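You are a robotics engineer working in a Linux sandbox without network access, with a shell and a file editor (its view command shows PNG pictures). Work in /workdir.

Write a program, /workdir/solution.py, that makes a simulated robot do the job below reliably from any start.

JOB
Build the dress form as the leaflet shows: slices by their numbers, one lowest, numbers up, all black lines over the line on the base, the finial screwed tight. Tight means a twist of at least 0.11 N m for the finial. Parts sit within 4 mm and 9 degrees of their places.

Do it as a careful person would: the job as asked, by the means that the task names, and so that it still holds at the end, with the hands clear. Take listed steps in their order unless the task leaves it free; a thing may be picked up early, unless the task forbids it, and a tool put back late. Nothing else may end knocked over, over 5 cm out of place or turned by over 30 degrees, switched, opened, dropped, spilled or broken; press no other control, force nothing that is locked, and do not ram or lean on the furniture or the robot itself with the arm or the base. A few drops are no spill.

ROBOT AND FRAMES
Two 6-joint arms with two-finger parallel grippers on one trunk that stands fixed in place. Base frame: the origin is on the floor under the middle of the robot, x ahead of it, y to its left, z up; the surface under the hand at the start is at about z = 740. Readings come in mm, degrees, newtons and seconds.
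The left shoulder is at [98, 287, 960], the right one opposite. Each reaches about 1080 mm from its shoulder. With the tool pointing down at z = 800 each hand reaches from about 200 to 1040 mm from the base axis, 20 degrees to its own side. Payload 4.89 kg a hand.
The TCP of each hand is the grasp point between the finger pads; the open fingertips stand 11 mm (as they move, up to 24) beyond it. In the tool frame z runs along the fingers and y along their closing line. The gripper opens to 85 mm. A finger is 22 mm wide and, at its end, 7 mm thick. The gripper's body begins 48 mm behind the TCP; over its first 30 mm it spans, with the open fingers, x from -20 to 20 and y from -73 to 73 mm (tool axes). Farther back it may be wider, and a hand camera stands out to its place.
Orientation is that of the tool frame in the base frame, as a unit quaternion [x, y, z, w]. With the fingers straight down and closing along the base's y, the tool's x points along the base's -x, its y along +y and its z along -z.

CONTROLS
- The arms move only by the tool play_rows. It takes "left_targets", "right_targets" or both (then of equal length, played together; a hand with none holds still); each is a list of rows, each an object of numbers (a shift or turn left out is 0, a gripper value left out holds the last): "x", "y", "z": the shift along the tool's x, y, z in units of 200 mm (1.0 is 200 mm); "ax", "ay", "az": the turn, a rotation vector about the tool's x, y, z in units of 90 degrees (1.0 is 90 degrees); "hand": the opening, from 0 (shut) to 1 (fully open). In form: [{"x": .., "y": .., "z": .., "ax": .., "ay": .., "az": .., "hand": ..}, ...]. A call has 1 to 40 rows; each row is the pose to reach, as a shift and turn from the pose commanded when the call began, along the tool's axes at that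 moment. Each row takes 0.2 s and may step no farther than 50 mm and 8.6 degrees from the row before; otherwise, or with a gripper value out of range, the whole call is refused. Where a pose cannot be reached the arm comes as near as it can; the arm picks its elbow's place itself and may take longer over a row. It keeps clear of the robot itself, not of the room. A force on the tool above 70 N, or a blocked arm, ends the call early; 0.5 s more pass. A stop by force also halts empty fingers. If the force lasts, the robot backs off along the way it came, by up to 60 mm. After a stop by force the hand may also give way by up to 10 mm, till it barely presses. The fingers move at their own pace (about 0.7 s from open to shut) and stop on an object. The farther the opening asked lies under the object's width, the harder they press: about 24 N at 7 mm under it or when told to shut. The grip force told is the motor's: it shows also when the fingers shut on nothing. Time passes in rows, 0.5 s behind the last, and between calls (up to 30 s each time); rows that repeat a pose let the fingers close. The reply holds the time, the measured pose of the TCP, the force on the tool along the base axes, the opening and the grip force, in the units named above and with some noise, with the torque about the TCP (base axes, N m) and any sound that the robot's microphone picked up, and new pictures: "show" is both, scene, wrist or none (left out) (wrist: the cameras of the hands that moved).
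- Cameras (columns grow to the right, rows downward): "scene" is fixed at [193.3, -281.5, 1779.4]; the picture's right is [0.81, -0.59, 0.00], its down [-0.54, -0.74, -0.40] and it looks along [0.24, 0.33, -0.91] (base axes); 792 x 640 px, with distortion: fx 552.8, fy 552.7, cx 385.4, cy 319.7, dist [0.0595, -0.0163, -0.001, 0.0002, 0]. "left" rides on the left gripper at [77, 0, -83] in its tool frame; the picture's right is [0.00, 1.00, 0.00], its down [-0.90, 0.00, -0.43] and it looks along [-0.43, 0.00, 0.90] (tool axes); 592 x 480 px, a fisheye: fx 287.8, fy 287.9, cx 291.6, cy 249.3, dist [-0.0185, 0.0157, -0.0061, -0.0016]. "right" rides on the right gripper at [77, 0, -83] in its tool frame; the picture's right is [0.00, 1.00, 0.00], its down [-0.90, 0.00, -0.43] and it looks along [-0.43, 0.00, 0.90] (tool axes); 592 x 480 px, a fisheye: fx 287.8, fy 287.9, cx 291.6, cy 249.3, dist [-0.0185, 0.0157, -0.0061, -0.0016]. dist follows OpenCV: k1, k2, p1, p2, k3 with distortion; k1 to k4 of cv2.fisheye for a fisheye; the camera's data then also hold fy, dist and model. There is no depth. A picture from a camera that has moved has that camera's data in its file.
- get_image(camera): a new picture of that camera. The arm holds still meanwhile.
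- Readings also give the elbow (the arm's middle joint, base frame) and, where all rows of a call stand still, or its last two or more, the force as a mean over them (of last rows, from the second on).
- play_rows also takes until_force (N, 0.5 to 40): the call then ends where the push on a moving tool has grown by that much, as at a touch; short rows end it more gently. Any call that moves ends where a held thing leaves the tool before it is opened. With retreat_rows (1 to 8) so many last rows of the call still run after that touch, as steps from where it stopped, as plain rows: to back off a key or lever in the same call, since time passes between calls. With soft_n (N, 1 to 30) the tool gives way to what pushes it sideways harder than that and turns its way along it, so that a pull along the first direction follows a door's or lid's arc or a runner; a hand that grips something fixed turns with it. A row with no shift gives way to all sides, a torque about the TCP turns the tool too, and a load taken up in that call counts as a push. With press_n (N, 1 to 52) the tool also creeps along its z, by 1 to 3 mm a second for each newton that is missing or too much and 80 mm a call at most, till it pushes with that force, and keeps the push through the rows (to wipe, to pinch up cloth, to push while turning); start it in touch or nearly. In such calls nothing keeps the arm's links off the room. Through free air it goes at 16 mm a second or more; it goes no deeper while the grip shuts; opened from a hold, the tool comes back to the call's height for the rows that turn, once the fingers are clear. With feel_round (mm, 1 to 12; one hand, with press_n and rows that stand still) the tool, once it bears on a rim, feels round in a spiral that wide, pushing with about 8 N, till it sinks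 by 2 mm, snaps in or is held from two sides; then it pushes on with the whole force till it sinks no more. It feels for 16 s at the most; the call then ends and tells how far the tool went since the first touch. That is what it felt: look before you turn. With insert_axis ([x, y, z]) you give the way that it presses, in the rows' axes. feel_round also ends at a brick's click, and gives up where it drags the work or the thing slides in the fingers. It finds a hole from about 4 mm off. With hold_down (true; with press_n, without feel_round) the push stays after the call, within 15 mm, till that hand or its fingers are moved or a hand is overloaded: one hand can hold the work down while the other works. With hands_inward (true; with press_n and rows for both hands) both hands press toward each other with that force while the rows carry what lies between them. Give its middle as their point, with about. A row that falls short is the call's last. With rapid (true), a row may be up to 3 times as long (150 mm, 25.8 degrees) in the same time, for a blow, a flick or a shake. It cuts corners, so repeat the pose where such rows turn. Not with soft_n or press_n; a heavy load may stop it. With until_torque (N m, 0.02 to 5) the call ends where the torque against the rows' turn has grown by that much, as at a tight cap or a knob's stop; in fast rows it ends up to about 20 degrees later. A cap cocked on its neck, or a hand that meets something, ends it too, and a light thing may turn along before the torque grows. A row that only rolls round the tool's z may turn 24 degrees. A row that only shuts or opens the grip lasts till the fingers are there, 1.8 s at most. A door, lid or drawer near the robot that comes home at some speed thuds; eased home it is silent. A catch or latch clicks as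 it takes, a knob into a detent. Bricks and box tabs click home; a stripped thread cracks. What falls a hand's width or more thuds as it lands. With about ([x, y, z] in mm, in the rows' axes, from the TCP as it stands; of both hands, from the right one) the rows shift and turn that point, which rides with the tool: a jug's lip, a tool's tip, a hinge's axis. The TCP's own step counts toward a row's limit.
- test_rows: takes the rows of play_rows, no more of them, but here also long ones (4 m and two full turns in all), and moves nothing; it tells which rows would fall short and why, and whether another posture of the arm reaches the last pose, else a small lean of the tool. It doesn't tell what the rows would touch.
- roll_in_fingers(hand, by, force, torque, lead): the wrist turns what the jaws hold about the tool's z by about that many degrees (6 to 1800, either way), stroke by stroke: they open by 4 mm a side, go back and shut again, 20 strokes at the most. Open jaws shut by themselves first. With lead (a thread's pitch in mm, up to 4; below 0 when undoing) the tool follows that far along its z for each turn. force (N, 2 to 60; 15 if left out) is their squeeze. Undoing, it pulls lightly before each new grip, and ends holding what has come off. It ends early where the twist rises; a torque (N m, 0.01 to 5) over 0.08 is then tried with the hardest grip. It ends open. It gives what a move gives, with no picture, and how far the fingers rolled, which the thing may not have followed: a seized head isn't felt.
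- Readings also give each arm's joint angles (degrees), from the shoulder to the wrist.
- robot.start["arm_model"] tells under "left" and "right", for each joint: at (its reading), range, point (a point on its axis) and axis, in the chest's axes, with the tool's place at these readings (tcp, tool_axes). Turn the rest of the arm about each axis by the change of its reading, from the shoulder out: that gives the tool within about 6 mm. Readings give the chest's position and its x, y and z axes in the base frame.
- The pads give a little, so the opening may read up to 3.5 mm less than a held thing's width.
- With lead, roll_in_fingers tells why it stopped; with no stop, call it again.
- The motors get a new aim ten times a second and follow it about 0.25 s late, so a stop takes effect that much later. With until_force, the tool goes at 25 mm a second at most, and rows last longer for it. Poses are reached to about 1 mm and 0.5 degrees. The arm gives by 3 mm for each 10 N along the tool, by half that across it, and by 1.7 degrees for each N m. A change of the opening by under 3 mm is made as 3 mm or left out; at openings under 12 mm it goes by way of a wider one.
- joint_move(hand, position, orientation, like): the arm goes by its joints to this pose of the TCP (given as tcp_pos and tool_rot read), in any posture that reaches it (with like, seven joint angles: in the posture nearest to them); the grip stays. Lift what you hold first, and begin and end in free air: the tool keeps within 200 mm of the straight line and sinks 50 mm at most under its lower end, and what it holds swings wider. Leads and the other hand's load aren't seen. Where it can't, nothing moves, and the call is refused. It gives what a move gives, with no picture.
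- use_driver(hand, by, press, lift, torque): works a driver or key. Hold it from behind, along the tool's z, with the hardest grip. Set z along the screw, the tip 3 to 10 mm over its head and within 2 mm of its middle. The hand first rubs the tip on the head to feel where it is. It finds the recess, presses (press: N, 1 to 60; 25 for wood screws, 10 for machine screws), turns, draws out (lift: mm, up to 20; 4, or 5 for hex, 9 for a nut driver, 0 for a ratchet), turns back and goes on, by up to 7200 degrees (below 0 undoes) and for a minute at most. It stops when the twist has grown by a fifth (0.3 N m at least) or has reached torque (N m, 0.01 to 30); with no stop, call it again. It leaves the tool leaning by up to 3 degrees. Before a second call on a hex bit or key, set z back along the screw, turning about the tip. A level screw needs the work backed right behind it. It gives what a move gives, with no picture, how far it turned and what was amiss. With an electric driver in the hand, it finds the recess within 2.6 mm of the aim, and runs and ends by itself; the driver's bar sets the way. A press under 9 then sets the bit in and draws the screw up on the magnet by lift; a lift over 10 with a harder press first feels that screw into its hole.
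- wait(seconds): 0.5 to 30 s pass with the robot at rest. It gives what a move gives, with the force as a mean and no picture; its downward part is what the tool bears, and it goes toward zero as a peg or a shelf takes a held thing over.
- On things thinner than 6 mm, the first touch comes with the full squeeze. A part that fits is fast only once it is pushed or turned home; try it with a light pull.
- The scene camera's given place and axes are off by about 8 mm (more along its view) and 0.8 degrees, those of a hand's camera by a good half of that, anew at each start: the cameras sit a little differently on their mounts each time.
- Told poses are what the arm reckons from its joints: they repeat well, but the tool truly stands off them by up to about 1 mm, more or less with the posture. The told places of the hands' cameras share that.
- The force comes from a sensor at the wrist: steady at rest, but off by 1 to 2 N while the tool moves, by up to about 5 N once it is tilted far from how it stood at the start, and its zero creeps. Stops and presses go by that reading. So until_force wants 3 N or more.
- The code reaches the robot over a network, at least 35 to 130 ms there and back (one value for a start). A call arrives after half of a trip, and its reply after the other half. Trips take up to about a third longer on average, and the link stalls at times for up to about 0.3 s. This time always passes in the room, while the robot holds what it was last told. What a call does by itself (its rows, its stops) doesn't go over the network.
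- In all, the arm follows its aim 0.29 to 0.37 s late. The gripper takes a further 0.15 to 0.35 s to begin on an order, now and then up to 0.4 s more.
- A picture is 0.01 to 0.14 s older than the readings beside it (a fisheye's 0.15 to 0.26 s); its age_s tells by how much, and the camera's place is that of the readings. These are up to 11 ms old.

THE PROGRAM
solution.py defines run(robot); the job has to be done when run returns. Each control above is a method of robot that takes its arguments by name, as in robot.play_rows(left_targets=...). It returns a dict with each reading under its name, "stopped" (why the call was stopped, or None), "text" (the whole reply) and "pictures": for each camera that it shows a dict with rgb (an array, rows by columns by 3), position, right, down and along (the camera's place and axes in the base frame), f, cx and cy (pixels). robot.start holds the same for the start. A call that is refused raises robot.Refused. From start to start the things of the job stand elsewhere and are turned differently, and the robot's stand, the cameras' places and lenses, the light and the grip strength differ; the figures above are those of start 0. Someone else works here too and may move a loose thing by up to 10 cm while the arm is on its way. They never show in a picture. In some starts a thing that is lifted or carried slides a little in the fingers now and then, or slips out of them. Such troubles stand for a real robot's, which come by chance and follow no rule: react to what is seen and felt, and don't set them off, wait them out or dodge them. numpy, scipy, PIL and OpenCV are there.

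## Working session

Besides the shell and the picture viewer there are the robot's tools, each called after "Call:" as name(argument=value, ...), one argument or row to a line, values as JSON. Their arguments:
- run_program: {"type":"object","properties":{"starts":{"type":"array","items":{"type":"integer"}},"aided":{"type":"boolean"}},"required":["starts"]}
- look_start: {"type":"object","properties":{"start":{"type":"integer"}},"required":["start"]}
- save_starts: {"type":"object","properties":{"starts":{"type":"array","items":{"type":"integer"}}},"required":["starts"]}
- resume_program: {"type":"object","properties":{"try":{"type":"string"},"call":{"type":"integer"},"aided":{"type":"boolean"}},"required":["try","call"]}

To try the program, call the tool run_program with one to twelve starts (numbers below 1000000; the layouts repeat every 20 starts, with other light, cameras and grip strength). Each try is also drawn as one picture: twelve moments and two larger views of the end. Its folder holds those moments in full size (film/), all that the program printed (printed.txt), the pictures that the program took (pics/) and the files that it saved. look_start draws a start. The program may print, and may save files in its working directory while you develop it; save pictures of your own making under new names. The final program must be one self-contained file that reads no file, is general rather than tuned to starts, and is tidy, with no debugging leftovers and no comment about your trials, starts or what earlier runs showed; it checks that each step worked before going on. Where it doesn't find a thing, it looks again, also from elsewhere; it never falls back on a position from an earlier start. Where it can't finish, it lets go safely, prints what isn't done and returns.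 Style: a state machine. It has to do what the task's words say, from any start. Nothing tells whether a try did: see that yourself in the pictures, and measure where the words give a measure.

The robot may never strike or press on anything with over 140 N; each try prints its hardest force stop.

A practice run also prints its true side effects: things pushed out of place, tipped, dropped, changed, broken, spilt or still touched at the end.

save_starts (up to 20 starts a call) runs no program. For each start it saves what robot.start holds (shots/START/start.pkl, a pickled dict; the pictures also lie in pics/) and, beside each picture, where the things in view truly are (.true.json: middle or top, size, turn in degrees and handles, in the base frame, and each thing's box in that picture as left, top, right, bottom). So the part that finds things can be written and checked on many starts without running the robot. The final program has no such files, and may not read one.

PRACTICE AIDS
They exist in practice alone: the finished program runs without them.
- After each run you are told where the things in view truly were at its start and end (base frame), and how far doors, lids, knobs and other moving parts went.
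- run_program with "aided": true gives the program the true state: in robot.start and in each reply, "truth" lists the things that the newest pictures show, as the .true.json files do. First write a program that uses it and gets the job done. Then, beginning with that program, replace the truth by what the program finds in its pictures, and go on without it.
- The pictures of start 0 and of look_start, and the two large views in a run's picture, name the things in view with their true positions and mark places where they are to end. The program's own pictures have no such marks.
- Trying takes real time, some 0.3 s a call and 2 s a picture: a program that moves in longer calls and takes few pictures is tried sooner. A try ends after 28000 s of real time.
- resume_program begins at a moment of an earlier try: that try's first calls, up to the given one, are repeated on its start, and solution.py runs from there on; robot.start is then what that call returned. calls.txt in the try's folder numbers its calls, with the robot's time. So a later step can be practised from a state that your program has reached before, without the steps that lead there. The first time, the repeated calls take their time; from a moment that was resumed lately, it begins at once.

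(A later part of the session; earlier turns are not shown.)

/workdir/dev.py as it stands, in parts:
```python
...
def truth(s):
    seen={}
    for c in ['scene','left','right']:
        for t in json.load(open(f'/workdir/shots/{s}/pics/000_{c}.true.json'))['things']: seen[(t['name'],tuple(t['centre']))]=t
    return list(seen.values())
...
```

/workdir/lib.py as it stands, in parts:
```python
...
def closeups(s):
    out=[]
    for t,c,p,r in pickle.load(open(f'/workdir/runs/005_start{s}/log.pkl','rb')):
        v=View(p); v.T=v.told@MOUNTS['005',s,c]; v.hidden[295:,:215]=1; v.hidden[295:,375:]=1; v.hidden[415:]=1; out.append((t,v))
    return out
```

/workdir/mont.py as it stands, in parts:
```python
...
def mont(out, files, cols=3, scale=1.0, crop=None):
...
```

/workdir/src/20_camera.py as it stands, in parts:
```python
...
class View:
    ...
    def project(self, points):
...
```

View /workdir/tmp/a.png

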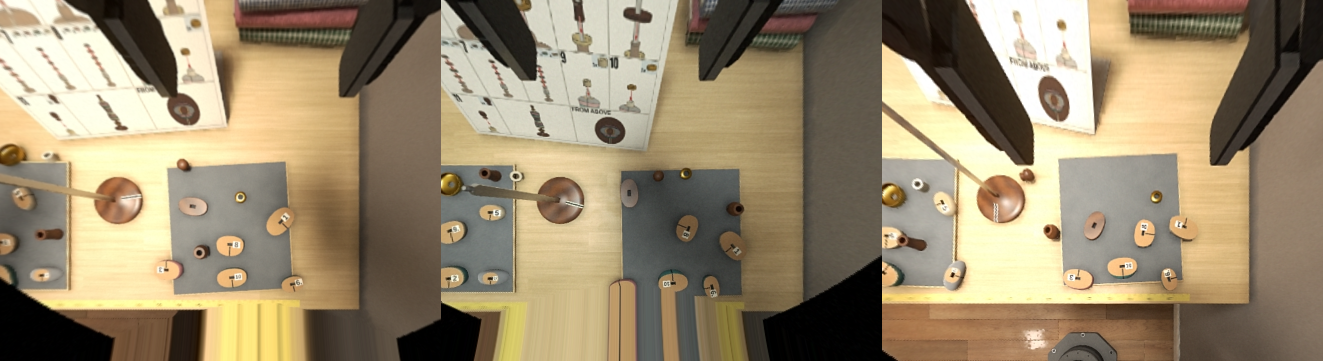

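```bash
cd /workdir && ls -la && ls src && cat src/10_geometry.py src/20_camera.py
```

```text
total 96
drwxr-xr-x  8 agent agent  4096 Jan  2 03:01 .
drwxr-xr-x 22 root  root   4096 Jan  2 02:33 ..
-rw-r--r--  1 agent agent   705 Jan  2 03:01 cal_cache.py
-rw-r--r--  1 agent agent  1321 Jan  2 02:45 dev.py
-rw-r--r--  1 agent agent  2421 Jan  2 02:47 dev_motion.py
-rw-r--r--  1 agent agent  4110 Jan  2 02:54 exp.py
-rw-r--r--  1 agent agent   165 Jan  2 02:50 head_dev.py
-rw-r--r--  1 agent agent  1112 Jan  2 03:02 lib.py
-rw-r--r--  1 agent agent  1075 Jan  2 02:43 mont.py
drwxr-xr-x  2 agent agent  4096 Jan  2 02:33 pics
drwxr-xr-x 18 agent agent  4096 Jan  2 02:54 runs
drwxr-xr-x 22 agent agent  4096 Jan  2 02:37 shots
-rw-r--r--  1 agent agent 12705 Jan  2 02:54 solution.py
drwxr-xr-x  2 agent agent  4096 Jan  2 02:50 src
drwxr-xr-x  3 agent agent  4096 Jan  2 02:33 start0
-rw-r--r--  1 agent agent  1290 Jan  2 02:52 t_fing.py
-rw-r--r--  1 agent agent   931 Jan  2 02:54 t_fing2.py
drwxr-xr-x  2 agent agent  4096 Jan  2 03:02 tmp
-rw-r--r--  1 agent agent   433 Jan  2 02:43 z.py
10_geometry.py
20_camera.py
40_kinematics.py
# ----------------------------------------------------------------------------- geometry

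UP = np.array([0.0, 0.0, 1.0])


def unit(v):
    v = np.asarray(v, float)
    return v / np.maximum(np.linalg.norm(v, axis=-1, keepdims=True), 1e-12)


def heading(degrees):
    """The level unit vector that points this way."""
    return np.array([np.cos(np.radians(degrees)), np.sin(np.radians(degrees)), 0.0])


def azimuth(v):
    return float(np.degrees(np.arctan2(v[1], v[0])))


def angle_between(a, b):
    return float(np.degrees(np.arccos(np.clip(unit(a) @ unit(b), -1, 1))))


def wrapped(degrees, period=360.0):
    return (degrees + period / 2) % period - period / 2


def turn(axis, degrees):
    return Rotation.from_rotvec(unit(axis) * np.radians(degrees)).as_matrix()


def swing(a, b):
    """The shortest rotation that takes direction a to direction b."""
    axis = np.cross(a, b)
    if np.linalg.norm(axis) < 1e-9:
        axis = np.cross(a, [0.6, 0.8, 0.0])
    return turn(axis, angle_between(a, b))


def pose(position=(0, 0, 0), rotation=None):
    T = np.eye(4)
    T[:3, 3] = position
    if rotation is not None:
        T[:3, :3] = rotation
    return T


def inverse(T):
    return pose(-T[:3, :3].T @ T[:3, 3], T[:3, :3].T)


def apply(T, points):
    return np.asarray(points, float) @ T[:3, :3].T + T[:3, 3]


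def shifted(T, shift):
    return pose(T[:3, 3] + shift, T[:3, :3])


def nudge(v):
    """A small motion: three shifts (mm) and a rotation vector (degrees)."""
    return pose(v[:3], Rotation.from_rotvec(v[3:], degrees=True).as_matrix())


def gap(A, B):
    """Distance (mm) and angle (degrees) between two poses."""
    cosine = (np.trace(A[:3, :3].T @ B[:3, :3]) - 1) / 2
    return float(np.linalg.norm(A[:3, 3] - B[:3, 3])), float(np.degrees(np.arccos(np.clip(cosine, -1, 1))))


def tool_axes(toward, lean):
    """Fingers leaning from straight down toward an azimuth, jaws level, the camera on the upper side."""
    ahead, a = heading(toward), np.radians(lean)
    z = ahead * np.sin(a) - UP * np.cos(a)
    x = ahead * np.cos(a) + UP * np.sin(a)
    return np.column_stack([x, np.cross(z, x), z])


# ----------------------------------------------------------------------------- cameras

class View:
    """One picture with the place of its camera."""

    def __init__(self, picture):
        self.rgb = np.ascontiguousarray(picture["rgb"], np.uint8)
        self.told = pose(picture["position"], Rotation.from_matrix(
            np.column_stack([picture["right"], picture["down"], picture["along"]])).as_matrix())
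        self.T = self.told
        self.focal = np.array([picture["f"], picture.get("fy", picture["f"])])
        self.centre = np.array([picture["cx"], picture["cy"]])
        self.dist = np.array(picture.get("dist", np.zeros(5)), float)
        self.fisheye = picture.get("model") == "fisheye"
        self.hidden = np.zeros(self.rgb.shape[:2], np.uint8)

    @property
    def eye(self):
        return self.T[:3, 3]

    @cached_property
    def tones(self):
        """Logarithmic colours: a shadow shifts the three channels alike."""
        return np.log(cv2.GaussianBlur(self.rgb.astype(np.float32), (0, 0), 0.6) + 12)

    def project(self, points):
        local = (points - self.eye) @ self.T[:3, :3]
        x, y, z = local[..., 0], local[..., 1], local[..., 2]
        d = self.dist
        if self.fisheye:
            r = np.hypot(x, y) + 1e-9
            a = np.minimum(np.arctan2(r, z), 1.4)
            a2 = a * a
            scale = a * (1 + a2 * (d[0] + a2 * (d[1] + a2 * (d[2] + a2 * d[3])))) / r
            u, v = x * scale, y * scale
        else:
            x, y = x / np.maximum(z, 1e-3), y / np.maximum(z, 1e-3)
            r2 = np.minimum(x * x + y * y, 2.0)
            scale = 1 + r2 * (d[0] + r2 * (d[1] + r2 * d[4]))
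            u = x * scale + 2 * d[2] * x * y + d[3] * (r2 + 2 * x * x)
            v = y * scale + d[2] * (r2 + 2 * y * y) + 2 * d[3] * x * y
        return np.stack([u, v], -1) * self.focal + self.centre

    def rays(self, pixels):
        """Directions of sight in the camera's own axes."""
        K = np.array([[self.focal[0], 0, self.centre[0]], [0, self.focal[1], self.centre[1]], [0, 0, 1]])
        undo = cv2.fisheye.undistortPoints if self.fisheye else cv2.undistortPoints
        flat = undo(np.asarray(pixels, float).reshape(-1, 1, 2), K, self.dist).reshape(-1, 2)
        return unit(np.column_stack([flat, np.ones(len(flat))]))

    def sees(self, pixels):
        """Which pixels lie in the picture and are not covered by the hand."""
        height, width = self.hidden.shape
        u, v = pixels[..., 0], pixels[..., 1]
        inside = (u > 2) & (v > 2) & (u < width - 3) & (v < height - 3)
        if self.fisheye:
            inside &= np.hypot(u - self.centre[0], v - self.centre[1]) < 1.03 * self.focal[0]
        rows, columns = np.clip(v, 0, height - 1).astype(int), np.clip(u, 0, width - 1).astype(int)
        return inside & (self.hidden[rows, columns] == 0)

    def sample(self, pixels, image=None):
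        image = self.tones if image is None else image
        count = int(np.prod(pixels.shape[:-1]))
        grid = np.zeros((-(-count // 1024) * 1024, 2), np.float32)
        grid[:count] = pixels.reshape(-1, 2)
        values = cv2.remap(image, grid.reshape(-1, 1024, 2), None, cv2.INTER_LINEAR, borderMode=cv2.BORDER_REPLICATE)
        return values.reshape(len(grid), -1)[:count].reshape(pixels.shape[:-1] + image.shape[2:])

    def plan(self, points, image=None):
        """The picture's values at these points of the room, and where they are valid."""
        pixels = self.project(points)
        return self.sample(pixels, image), self.sees(pixels)

    def hide(self, corners):
        """Mark what lies behind a convex piece of the hand."""
        outline = cv2.convexHull(self.project(corners).astype(np.int32))
        cv2.fillConvexPoly(self.hidden, outline, 1)


def level_grid(centre, half, step):
    """Points of a level square or rectangle: rows run along x and columns along y."""
    half = np.broadcast_to(half, 2)
    xs, ys = (np.arange(-int(h / step), int(h / step) + 1) * step for h in half)
    return np.stack(np.broadcast_arrays(xs[:, None], ys[None, :], 0.0), -1).astype(np.float32) + np.float32(centre)


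def shared_spots(views, grid):
    """Pixel pairs that show the same spot of the table in two views."""
    sift = cv2.SIFT_create(1500, contrastThreshold=0.015)
    plans, features = [], []
    for view in views:
        rgb, valid = view.plan(grid, view.rgb)
        valid &= unit(view.eye - grid)[..., 2] > 0.6
        plans.append(cv2.cvtColor(rgb, cv2.COLOR_RGB2GRAY))
        keys, descriptors = sift.detectAndCompute(plans[-1], cv2.erode(valid.astype(np.uint8), np.ones((15, 15))))
        features.append((np.float32([key.pt for key in keys]), descriptors))
    along_columns, along_rows = grid[0, 1] - grid[0, 0], grid[1, 0] - grid[0, 0]
    pairs = []
    for i, j in combinations(range(len(views)), 2):
        (spots_i, marks_i), (spots_j, marks_j) = features[i], features[j]
        if len(spots_i) < 10 or len(spots_j) < 10:
            continue
        near = (np.linalg.norm(spots_i[:, None] - spots_j[None], axis=2) < 30).astype(np.uint8)
        found = [m[0] for m in cv2.BFMatcher().knnMatch(marks_i, marks_j, k=2, mask=near)
                 if m and m[0].distance < 220 and (len(m) == 1 or m[0].distance < 0.7 * m[1].distance)]
        if len(found) < 8:
            continue
        spots = spots_i[[m.queryIdx for m in found]], spots_j[[m.trainIdx for m in found]]
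        pixels = [views[k].project(grid[0, 0] + s[:, :1] * along_columns + s[:, 1:] * along_rows)
                  for k, s in zip((i, j), spots)]
        pairs.append((i, j, views[i].rays(pixels[0]), views[j].rays(pixels[1])))
    return pairs


def find_mount(views, grid):
    """How a hand's camera sits off its told place: the shift that makes rays to shared spots meet.

    Returns that correction and how many pairs of rays meet under it.
    """
    pairs = shared_spots(views, grid)
    if not pairs:
        return np.eye(4), 0

    def misses(v):
        cameras = [view.told @ nudge(v[:6]) @ nudge(own) for view, own in zip(views, v[6:].reshape(-1, 6))]
        angles = []
        for i, j, rays_i, rays_j in pairs:
            a, b = rays_i @ cameras[i][:3, :3].T, rays_j @ cameras[j][:3, :3].T
            line = unit(cameras[j][:3, 3] - cameras[i][:3, 3])
            size = np.sqrt(2 - (a @ line) ** 2 - (b @ line) ** 2)
            angles.append(np.cross(a, b) @ line / size * views[i].focal[0])
        return np.concatenate(angles)

    spread = np.concatenate([[5, 5, 5, 0.6, 0.6, 0.6], np.tile([0.15, 0.15, 0.15, 0.02, 0.02, 0.02], len(views))])
    v = np.zeros(len(spread))
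    for scale in (3.0, 1.5, 0.7, 0.4, 0.4):
        residual = misses(v)
        slopes = np.column_stack([(misses(v + step) - residual) / 0.01 for step in 0.01 * np.eye(len(v))])
        weight = 1 / (1 + (residual / scale) ** 2) ** 2 / (2 * scale) ** 2
        v -= np.linalg.solve(slopes.T @ (weight[:, None] * slopes) + np.diag(spread ** -2.0),
                             slopes.T @ (weight * residual) + v / spread ** 2)
    return nudge(v[:6]), int((np.abs(misses(v)) < 0.7).sum())
```

```bash
cd /workdir && cat src/40_kinematics.py head_dev.py dev_motion.py exp.py lib.py dev.py mont.py z.py
```

```text
# ----------------------------------------------------------------------------- arm kinematics

class Kinematics:
    """Closed-form model of one arm with its elbow up and its wrist as it stands at the start.

    The arms mirror each other, so the left one is solved as the right one in a mirrored room.
    """

    def __init__(self, side, start):
        model = start["arm_model"][side]
        points = np.array(model["point"]) + start["chest position"]
        self.mirror = np.array([1.0, -1.0 if side == "left" else 1.0, 1.0])
        self.root = points[0] * self.mirror
        across = np.array(model["axis"][1])
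        self.offset = abs((points[5] - points[0]) @ across)
        self.upper = float(np.linalg.norm(np.cross(points[3] - points[0], across)))
        self.fore = float(np.linalg.norm(points[4] - points[3]))
        self.link = abs((points[6] - points[5]) @ model["axis"][5])
        self.reach = float(np.linalg.norm(np.cross(np.array(model["tcp"]) + start["chest position"] - points[5],
                                                   model["axis"][5])))
        self.limits = np.delete(np.array(model["range"]), 2, axis=0)

    def solve(self, T):
        """Joint angles and the corners of the arm from shoulder to wrist, or None out of reach."""
        x, z = T[:3, 0] * self.mirror, T[:3, 2] * self.mirror
        wrist = T[:3, 3] * self.mirror - self.reach * z
        d = wrist - self.root
        if np.hypot(d[0], d[1]) < self.offset + 60:
            return None
        q1 = azimuth(d) - np.degrees(np.arcsin(self.offset / np.hypot(d[0], d[1])))
        out, across = heading(q1), heading(q1 + 90)
        axis = unit(np.cross(z, across))
        knuckle = wrist - self.link * axis
        end = knuckle - self.offset * across
        span = np.linalg.norm(end - self.root)
        cosine = (span ** 2 - self.upper ** 2 - self.fore ** 2) / (2 * self.upper * self.fore)
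        if abs(cosine) >= 1:
            return None
        q3 = np.arccos(cosine)
        q2 = (np.arctan2((end - self.root) @ out, end[2] - self.root[2])
              - np.arctan2(self.fore * np.sin(q3), self.upper + self.fore * cosine))
        elbow = self.root + self.upper * (np.sin(q2) * out + np.cos(q2) * UP)
        q4 = np.degrees(q2 + q3 - np.arctan2(-axis[2], axis @ out))
        q5 = angle_between(z, across)
        q6 = np.degrees(np.arctan2(np.cross(-axis, x) @ z, -axis @ x))
        joints = np.array([q1, np.degrees(q2), np.degrees(q3), q4, q5, q6])
        shoulder = self.offset * across
        corners = np.array([self.root + shoulder, elbow + shoulder, elbow, end, knuckle, wrist])
        return joints, corners * self.mirror

    def slack(self, joints):
        """Degrees left before a joint's end, a stretched elbow or a straight wrist."""
        ends = np.minimum(joints - self.limits[:, 0], self.limits[:, 1] - joints).min()
        return float(min(ends, joints[2] - 15, joints[4] - 12, 165 - joints[4]))

    def between(self, A, B, share):
        """The pose part way from A to B, rolling the way round that the last joint allows."""
        za, zb = A[:3, 2], B[:3, 2]
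        bend = Rotation.from_matrix(swing(za, zb)).as_rotvec()
        T = pose(A[:3, 3] + share * (B[:3, 3] - A[:3, 3]), Rotation.from_rotvec(bend * share).as_matrix() @ A[:3, :3])
        rest = (swing(za, zb) @ A[:3, :3]).T @ B[:3, :3]
        roll = azimuth(rest[:, 0])
        first, last, unrolled = self.solve(A), self.solve(B), self.solve(pose(B[:3, 3], swing(za, zb) @ A[:3, :3]))
        if first and last and unrolled:
            carried = first[0][5] + wrapped(unrolled[0][5] - first[0][5])
            roll += 360 * round(((last[0][5] - carried) * self.mirror[1] - roll) / 360)
        return T @ pose(rotation=turn(UP, roll * share))


import numpy as np, cv2, time, pickle
from functools import cached_property
from itertools import combinations, product
from scipy.spatial.transform import Rotation
class Hand:
    def __init__(self, robot, side):
        self.robot, self.side = robot, side
        self.kin = Kinematics(side, robot.start)
        self.take(robot.start)
    def take(self, r):
        self.reply = r
        self.T = pose(r[self.side + "_tcp_pos"], Rotation.from_quat(r[self.side + "_tool_rot"]).as_matrix())
    def rows_to(self, A, B, pace=1.0):
        fine = [self.kin.between(A, B, s) for s in np.linspace(0, 1, 13)]
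        cost = np.cumsum([0] + [max(d / 46, a / 8.0) for d, a in (gap(a, b) for a, b in zip(fine, fine[1:]))]) / pace
        if cost[-1] < 1e-3: return [B]
        for n in range(1, 200):
            steps = np.minimum(1, 0.34 * np.minimum(np.arange(n) + 1.5, np.arange(n)[::-1] + 0.6))
            if steps.sum() >= cost[-1]: break
        shares = np.interp(np.cumsum(steps) / steps.sum() * cost[-1], cost, np.linspace(0, 1, 13))
        return [self.kin.between(A, B, s) for s in shares]
    def play(self, poses, opening=None, **k):
        while poses:
            n = 0
            while n < min(40, len(poses)) and gap(self.T, poses[n])[1] < 170: n += 1
            rows = []
            for P in poses[:n]:
                D = inverse(self.T) @ P
                v = [*(D[:3, 3] / 200), *(Rotation.from_matrix(D[:3, :3]).as_rotvec(degrees=True) / 90)]
                row = dict(zip(("x", "y", "z", "ax", "ay", "az"), map(float, v)))
                if opening is not None: row["hand"] = float(opening / 85)
                rows.append(row)
            poses = poses[n:]
            self.take(self.robot.play_rows(**{self.side + "_targets": rows}, **k))
            if self.reply["stopped"]: print('stopped', self.reply["stopped"]); break
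    def move(self, *goals, opening=None, pace=1.0, hold=1, **k):
        poses, A = [], self.T
        for B in goals:
            poses += self.rows_to(A, B, pace); A = B
        self.play(poses + [A] * hold, opening, **k)
        print(self.side, np.round(A[:3, 3]), 'err', np.round(self.T[:3, 3] - A[:3, 3], 1), round(gap(self.T, A)[1], 2), len(poses), self.reply['clock'])
    def pic(self, cam=None):
        return self.robot.get_image(camera=cam or self.side)['pictures'][cam or self.side]
def view_pose(target, toward, lean, distance, off=25.0):
    R = tool_axes(toward, lean); a = np.radians(off)
    return pose(np.array(target, float) - R @ (np.array([77, 0, -83]) + distance * np.array([-np.sin(a), 0, np.cos(a)])), R)
def run(robot):
    import builtins
    logf=open('log.txt','w')
    globals()['print']=lambda *a: (builtins.print(*a,file=logf),logf.flush())
    tr=robot.start['truth']
    b=np.array(tr[0]['centre']); b[2]=740
    H={s:Hand(robot,s) for s in ('left','right')}
    log=[]
    def pic(h,tag,cam=None):
        p=h.pic(cam); log.append((tag,cam or h.side,p,{k:v for k,v in h.reply.items() if k not in('pictures','truth')})); 
    for s,sg in (('left',1),('right',-1)):
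        h=H[s]
        h.move(pose([*h.T[:2,3],1100],h.T[:3,:3]),pose([520,-50+sg*250,1100],tool_axes(180,0))); pic(h,'survey')
    things=[(t['name'],t['centre']) for t in tr[1:]]+[('finial',(587,-125,760)),('neck',(600,205,750)),('cap',(517,-263,752)),('s12',(322,197,754))]
    for s,sg in (('left',1),('right',-1)):
        h=H[s]
        V=[((110,130),180,0,370,20),((90,310),180,10,280,20),((-20,330),180+sg*50,20,270,20),((-130,330),180+sg*90,5,270,10),((-130,170),180+sg*60,25,270,20),((-40,220),180-sg*10,25,270,20),((20,190),180-sg*65,15,330,20)]
        for (x,y),az,lean,d,off in V:
            h.move(view_pose(b+[x,sg*y,0],az,lean,d,off)); pic(h,'survey')
        if MODE==0:
          for k,(name,c) in enumerate(things):
            if (c[1]-b[1])*sg<0: continue
            for az,lean,d,off in ((180,0,150,0),(180,0,150,28),(180,-28,125,22),(180+sg*90,0,150,28)):
                T=view_pose(c,az,lean,d,off)
                if T[2,3]<800: T[2,3]=800
                if not h.kin.solve(T) or h.kin.slack(h.kin.solve(T)[0])<3 or np.linalg.norm(T[:2,3]-b[:2])<100: print('skip',name); continue
                h.move(T,hold=2); pic(h,(k,name))
        h.move(pose([*h.T[:2,3],1080],h.T[:3,:3]),pose([450,b[1]+sg*330,1080],tool_axes(180,0)))
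    if MODE==1:
        L,R=H['left'],H['right']
        # base and rod
        for az,lean,d,off,z in ((180,0,130,25,1010),(180,-30,110,15,1005),(-90,0,130,25,1010),(-90,-35,110,15,1005),(-130,-40,100,10,1000),(-79,60,115,30,1010),(-79,60,115,15,1010)):
            T=view_pose([b[0],b[1],z],az,lean,d,off)
            L.move(shifted(L.T,[0,0,1100-L.T[2,3]]),shifted(T,[0,0,1100-T[2,3]]),T if T[2,3]>1035 else shifted(T,[0,0,1035-T[2,3]]),hold=2); pic(L,'rod')
        L.move(shifted(L.T,[0,0,1100-L.T[2,3]]),pose([b[0]-30,b[1]+150,1100],tool_axes(-90,0)))
        for az,lean,p in ((180,-20,[-110,0,60]),(180,-35,[-90,0,45])):
            L.move(pose(b+[p[0],150,150],tool_axes(az,lean)),pose(b+[p[0],0,150],tool_axes(az,lean)),pose(b+p,tool_axes(az,lean)),hold=2); pic(L,'base')
            L.move(pose(b+[p[0],0,150],tool_axes(az,lean)),pose(b+[p[0],150,150],tool_axes(az,lean)))
        L.move(pose([400,200,1150],tool_axes(180,0)))
        L.move(pose([450,90,1150],tool_axes(180,0)))
        R.move(pose([450,-300,1200],tool_axes(90,40)),pose([450,-150,1120],tool_axes(90,65)))
        for az in (180,-90):
            L.move(pose([450,90,1150],tool_axes(az,0)))
            for w in (85,50,20):
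                L.move(L.T,opening=w,hold=5); TL=L.T.copy(); print('open',w,L.reply['left_grip_width'])
                pic(L,('grip',az,w),'right')
        L.move(pose([450,250,1100],tool_axes(180,0)),opening=85)
        R.move(pose([450,-350,1100],tool_axes(180,0)))
        # settling
        A=pose([400,250,1000],tool_axes(-90,60))
        L.move(A)
        for d in ([0,-45,0],[0,45,0],[30,0,0],[0,0,20]):
            A=shifted(A,d); L.move(A)
            for i in range(3):
                L.take(robot.wait(seconds=0.5)); print('  wait',L.T[:3,3]-A[:3,3],gap(L.T,A)[1])
            for i in range(3): L.move(A,hold=0)
        # touch
        for w,az,lean in ((85,180,0),(50,180,0),(25,180,0),(85,-90,0),(60,180,60),(30,180,60)):
            A=pose(b+[-150,0,40],tool_axes(az,lean)) if lean==0 else pose(b+[-150,30,40],tool_axes(-130,lean))
            L.move(shifted(A,[0,0,100]),A,opening=w,hold=3)
            L.move(shifted(A,[0,0,-40]),until_force=3)
            print('touch',w,lean,L.reply['text'])
            L.take(robot.wait(seconds=0.5)); print(L.T[:3,3],L.reply['left_force'])
            L.move(shifted(A,[0,0,100]))
    pickle.dump(log,open('log.pkl','wb'))
import glob
exec(open('/workdir/head_dev.py').read())
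for _f in sorted(glob.glob('/workdir/src/[1-4]*.py')): exec(compile(open(_f).read(),_f,'exec'))
from dev import *
def vec(T): return np.concatenate([T[:3,3],Rotation.from_matrix(T[:3,:3]).as_rotvec(degrees=True)])
def survey(run):
    V={'left':[],'right':[],'scene':[]}
    for f in sorted(glob.glob(run+'/pics/*.png')):
        c=f.split('_')[-1][:-4]; v=View(loadpic(f)); v.file=f
        if c!='scene': v.hidden[295:,:215]=1; v.hidden[295:,375:]=1; v.hidden[415:]=1
        V[c].append(v)
    return V
np.set_printoptions(precision=2,suppress=True,linewidth=160)
import os
MOUNTS=pickle.load(open('/workdir/tmp/mounts.pkl','rb'))
def calibrated(s):
    V=survey(f'/workdir/runs/004_start{s}')
    for side in ('left','right'):
        for v in V[side]: v.T=v.told@MOUNTS['004',s,side]
    return V
def closeups(s):
    out=[]
    for t,c,p,r in pickle.load(open(f'/workdir/runs/005_start{s}/log.pkl','rb')):
        v=View(p); v.T=v.told@MOUNTS['005',s,c]; v.hidden[295:,:215]=1; v.hidden[295:,375:]=1; v.hidden[415:]=1; out.append((t,v))
    return out
import json, pickle, glob, numpy as np, cv2
from mont import mont
def loadpic(f):
    p=json.load(open(f[:-4]+'.json')); p['rgb']=cv2.imread(f)[:,:,::-1].copy(); return p
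def start(s): return pickle.load(open(f'/workdir/shots/{s}/start.pkl','rb'))
def truth(s):
    seen={}
    for c in ['scene','left','right']:
        for t in json.load(open(f'/workdir/shots/{s}/pics/000_{c}.true.json'))['things']: seen[(t['name'],tuple(t['centre']))]=t
    return list(seen.values())
def proj(p,P):
    R=np.array([p['right'],p['down'],p['along']]); c=(P-np.array(p['position']))@R.T
    x,y,z=c[...,0],c[...,1],c[...,2]; d=p['dist']
    if p['model']=='fisheye':
        r=np.hypot(x,y)+1e-9; t=np.arctan2(r,z); t2=t*t
        s=t*(1+t2*(d[0]+t2*(d[1]+t2*(d[2]+t2*d[3]))))/r; u,v=x*s,y*s
        u=np.where(t<1.15,u,-9)
    else:
        z=np.maximum(z,1e-3); x=x/z;y=y/z; r2=np.minimum(x*x+y*y,2); s=1+r2*(d[0]+r2*(d[1]+r2*d[4]))
        u=x*s+2*d[2]*x*y+d[3]*(r2+2*x*x); v=y*s+d[2]*(r2+2*y*y)+2*d[3]*x*y
    return np.stack([p['f']*u+p['cx'],p['fy']*v+p['cy']],-1)
def ortho(p,x0,x1,y0,y1,z,res):
    xs=np.arange(x1,x0,-res); ys=np.arange(y1,y0,-res)
    P=np.stack(np.broadcast_arrays(xs[:,None],ys[None],z),-1).astype(float); uv=proj(p,P).astype(np.float32)
    return cv2.remap(p['rgb'],uv[...,0],uv[...,1],cv2.INTER_LINEAR)
import sys, cv2, numpy as np
def mont(out, files, cols=3, scale=1.0, crop=None):
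    ims=[]
    for f in files:
        im=cv2.imread(f) if isinstance(f,str) else f
        if crop: im=im[crop[1]:crop[3],crop[0]:crop[2]]
        if scale!=1: im=cv2.resize(im,None,fx=scale,fy=scale,interpolation=cv2.INTER_CUBIC if scale>1 else cv2.INTER_AREA)
        im=im.copy()
        if isinstance(f,str): cv2.putText(im,f.split('/')[-1][:-4],(4,im.shape[0]-6),0,0.5,(0,255,255),1)
        ims.append(im)
    h=max(i.shape[0] for i in ims); w=max(i.shape[1] for i in ims)
    rows=(len(ims)+cols-1)//cols
    M=np.zeros((rows*h,cols*w,3),np.uint8)
    for k,i in enumerate(ims): M[k//cols*h:k//cols*h+i.shape[0],k%cols*w:k%cols*w+i.shape[1]]=i
    cv2.imwrite(out,M)
if __name__=='__main__':
    import argparse
    a=argparse.ArgumentParser(); a.add_argument('out'); a.add_argument('files',nargs='+'); a.add_argument('-c',type=int,default=3); a.add_argument('-s',type=float,default=1); a.add_argument('--crop',type=int,nargs=4)
    a=a.parse_args(); mont(a.out,a.files,a.c,a.s,a.crop)
import sys,cv2,numpy as np
from mont import mont
# z.py out half scale cols file:x:y ...
out,half,sc,cols=sys.argv[1],int(sys.argv[2]),float(sys.argv[3]),int(sys.argv[4])
ims=[]
for a in sys.argv[5:]:
    f,x,y=a.split(':'); im=cv2.imread(f); x,y=int(x),int(y)
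    im=cv2.copyMakeBorder(im,half,half,half,half,0)
    ims.append(cv2.resize(im[y:y+2*half,x:x+2*half],None,fx=sc,fy=sc,interpolation=cv2.INTER_CUBIC))
mont(out,ims,cols)
```

View /workdir/start0/pics/000_scene.png

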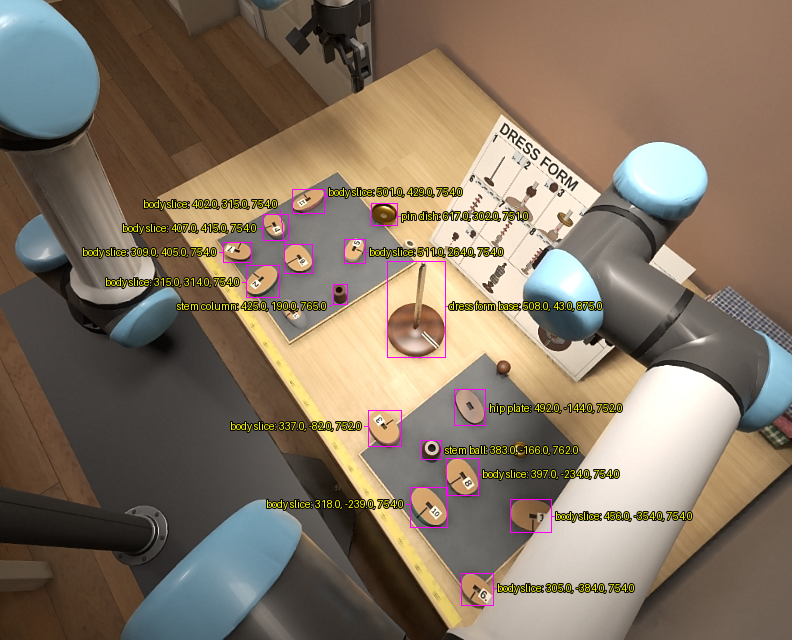

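```bash
cd /workdir && cat > t1.py <<'E'
from lib import *
C=closeups(0)
print(len(C)); 
from collections import Counter
print(Counter(str(t) for t,v in C))
for t in truth(0): print({k:v for k,v in t.items() if k!='box'})
E
python3 t1.py; ls runs/005_start0 runs/005_start20 | head -40
```

```text
85
Counter({'survey': 16, "(1, 'pin dish')": 4, "(2, 'stem column')": 4, "(8, 'body slice')": 4, "(14, 'body slice')": 4, "(16, 'neck')": 4, "(18, 's12')": 4, "(0, 'stem ball')": 4, "(3, 'hip plate')": 4, "(4, 'body slice')": 4, "(6, 'body slice')": 4, "(11, 'body slice')": 4, "(15, 'finial')": 4, "(17, 'cap')": 4, "(5, 'body slice')": 3, "(7, 'body slice')": 3, "(10, 'body slice')": 3, "(12, 'body slice')": 3, "(13, 'body slice')": 3, "(9, 'body slice')": 2})
{'name': 'dress form base', 'centre': [508.0, 43.0, 875.0], 'size': [116.0, 116.0, 270.0], 'yaw': 11.0, 'tilt': 0, 'foot_top_z': [740.0, 1010.0]}
{'name': 'stem ball', 'centre': [383.0, -166.0, 762.0], 'size': [35.0, 35.0, 28.0], 'yaw': 92.0, 'tilt': 0, 'foot_top_z': [748.0, 776.0]}
{'name': 'pin dish', 'centre': [617.0, 302.0, 751.0], 'size': [57.0, 57.0, 12.0], 'yaw': -160.0, 'tilt': 12, 'foot_top_z': [737.0, 764.0]}
{'name': 'stem column', 'centre': [425.0, 190.0, 765.0], 'size': [28.0, 28.0, 35.0], 'yaw': 7.0, 'tilt': 0, 'foot_top_z': [748.0, 783.0]}
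{'name': 'hip plate', 'centre': [492.0, -144.0, 752.0], 'size': [70.0, 44.0, 9.0], 'yaw': 82.0, 'tilt': 0, 'foot_top_z': [748.0, 757.0]}
{'name': 'body slice', 'centre': [456.0, -354.0, 754.0], 'size': [76.0, 50.0, 12.0], 'yaw': -44.0, 'tilt': 0, 'foot_top_z': [748.0, 760.0]}
{'name': 'body slice', 'centre': [315.0, 314.0, 754.0], 'size': [76.0, 50.0, 12.0], 'yaw': -165.0, 'tilt': 0, 'foot_top_z': [748.0, 760.0]}
{'name': 'body slice', 'centre': [337.0, -82.0, 752.0], 'size': [74.0, 49.0, 12.0], 'yaw': 90.0, 'tilt': 10, 'foot_top_z': [740.0, 765.0]}
{'name': 'body slice', 'centre': [407.0, 415.0, 754.0], 'size': [68.0, 45.0, 12.0], 'yaw': -98.0, 'tilt': 0, 'foot_top_z': [748.0, 760.0]}
{'name': 'body slice', 'centre': [511.0, 264.0, 754.0], 'size': [59.0, 40.0, 12.0], 'yaw': 31.0, 'tilt': 0, 'foot_top_z': [748.0, 760.0]}
{'name': 'body slice', 'centre': [305.0, -384.0, 754.0], 'size': [54.0, 36.0, 12.0], 'yaw': -74.0, 'tilt': 0, 'foot_top_z': [748.0, 760.0]}
{'name': 'body slice', 'centre': [309.0, 405.0, 754.0], 'size': [59.0, 40.0, 12.0], 'yaw': 127.0, 'tilt': 0, 'foot_top_z': [748.0, 760.0]}
{'name': 'body slice', 'centre': [397.0, -234.0, 754.0], 'size': [65.0, 48.0, 12.0], 'yaw': -93.0, 'tilt': 0, 'foot_top_z': [748.0, 760.0]}
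{'name': 'body slice', 'centre': [402.0, 315.0, 754.0], 'size': [68.0, 51.0, 12.0], 'yaw': -91.0, 'tilt': 0, 'foot_top_z': [748.0, 760.0]}
{'name': 'body slice', 'centre': [318.0, -239.0, 754.0], 'size': [71.0, 50.0, 12.0], 'yaw': -84.0, 'tilt': 0, 'foot_top_z': [748.0, 760.0]}
{'name': 'body slice', 'centre': [501.0, 429.0, 754.0], 'size': [78.0, 44.0, 12.0], 'yaw': -180.0, 'tilt': 0, 'foot_top_z': [748.0, 760.0]}
runs/005_start0:
calls.txt
film
film.png
log.pkl
log.txt
pics
printed.txt
solution.py

runs/005_start20:
calls.txt
film
film.png
log.pkl
log.txt
pics
printed.txt
solution.py
```

```bash
cd /workdir && cat > t1.py <<'E'
from lib import *
C=closeups(0)
T=truth(0)
cs=[t['centre'] for t in T[1:]]+[(587,-125,755),(600,205,750),(517,-263,752),(322,197,754)]
def crop(v,c,mm=30,size=330):
    c=np.array(c,float); uv=v.project(c); d=np.linalg.norm(c-v.eye); h=mm/d*288
    M=np.array([[size/2/h,0,size/2-uv[0]*size/2/h],[0,size/2/h,size/2-uv[1]*size/2/h]])
    return cv2.warpAffine(v.rgb[:,:,::-1].copy(),M,(size,size),flags=cv2.INTER_CUBIC)
def sheet(ks,out,mm):
    ims=[]
    for k in ks:
        r=[crop(v,cs[k],mm[k] if isinstance(mm,dict) else mm) for t,v in C if t!='survey' and t[0]==k]
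        ims+=r+[np.zeros_like(r[0])]*(4-len(r))
    mont(out,ims,4)
if __name__=='__main__':
  sheet([0,1,2,3],'tmp/a.png',{0:28,1:38,2:28,3:45})
  sheet([15,16,17,18],'tmp/b.png',{15:28,16:25,17:22,18:48})
E
python3 t1.py
```

```text
(no output)
```

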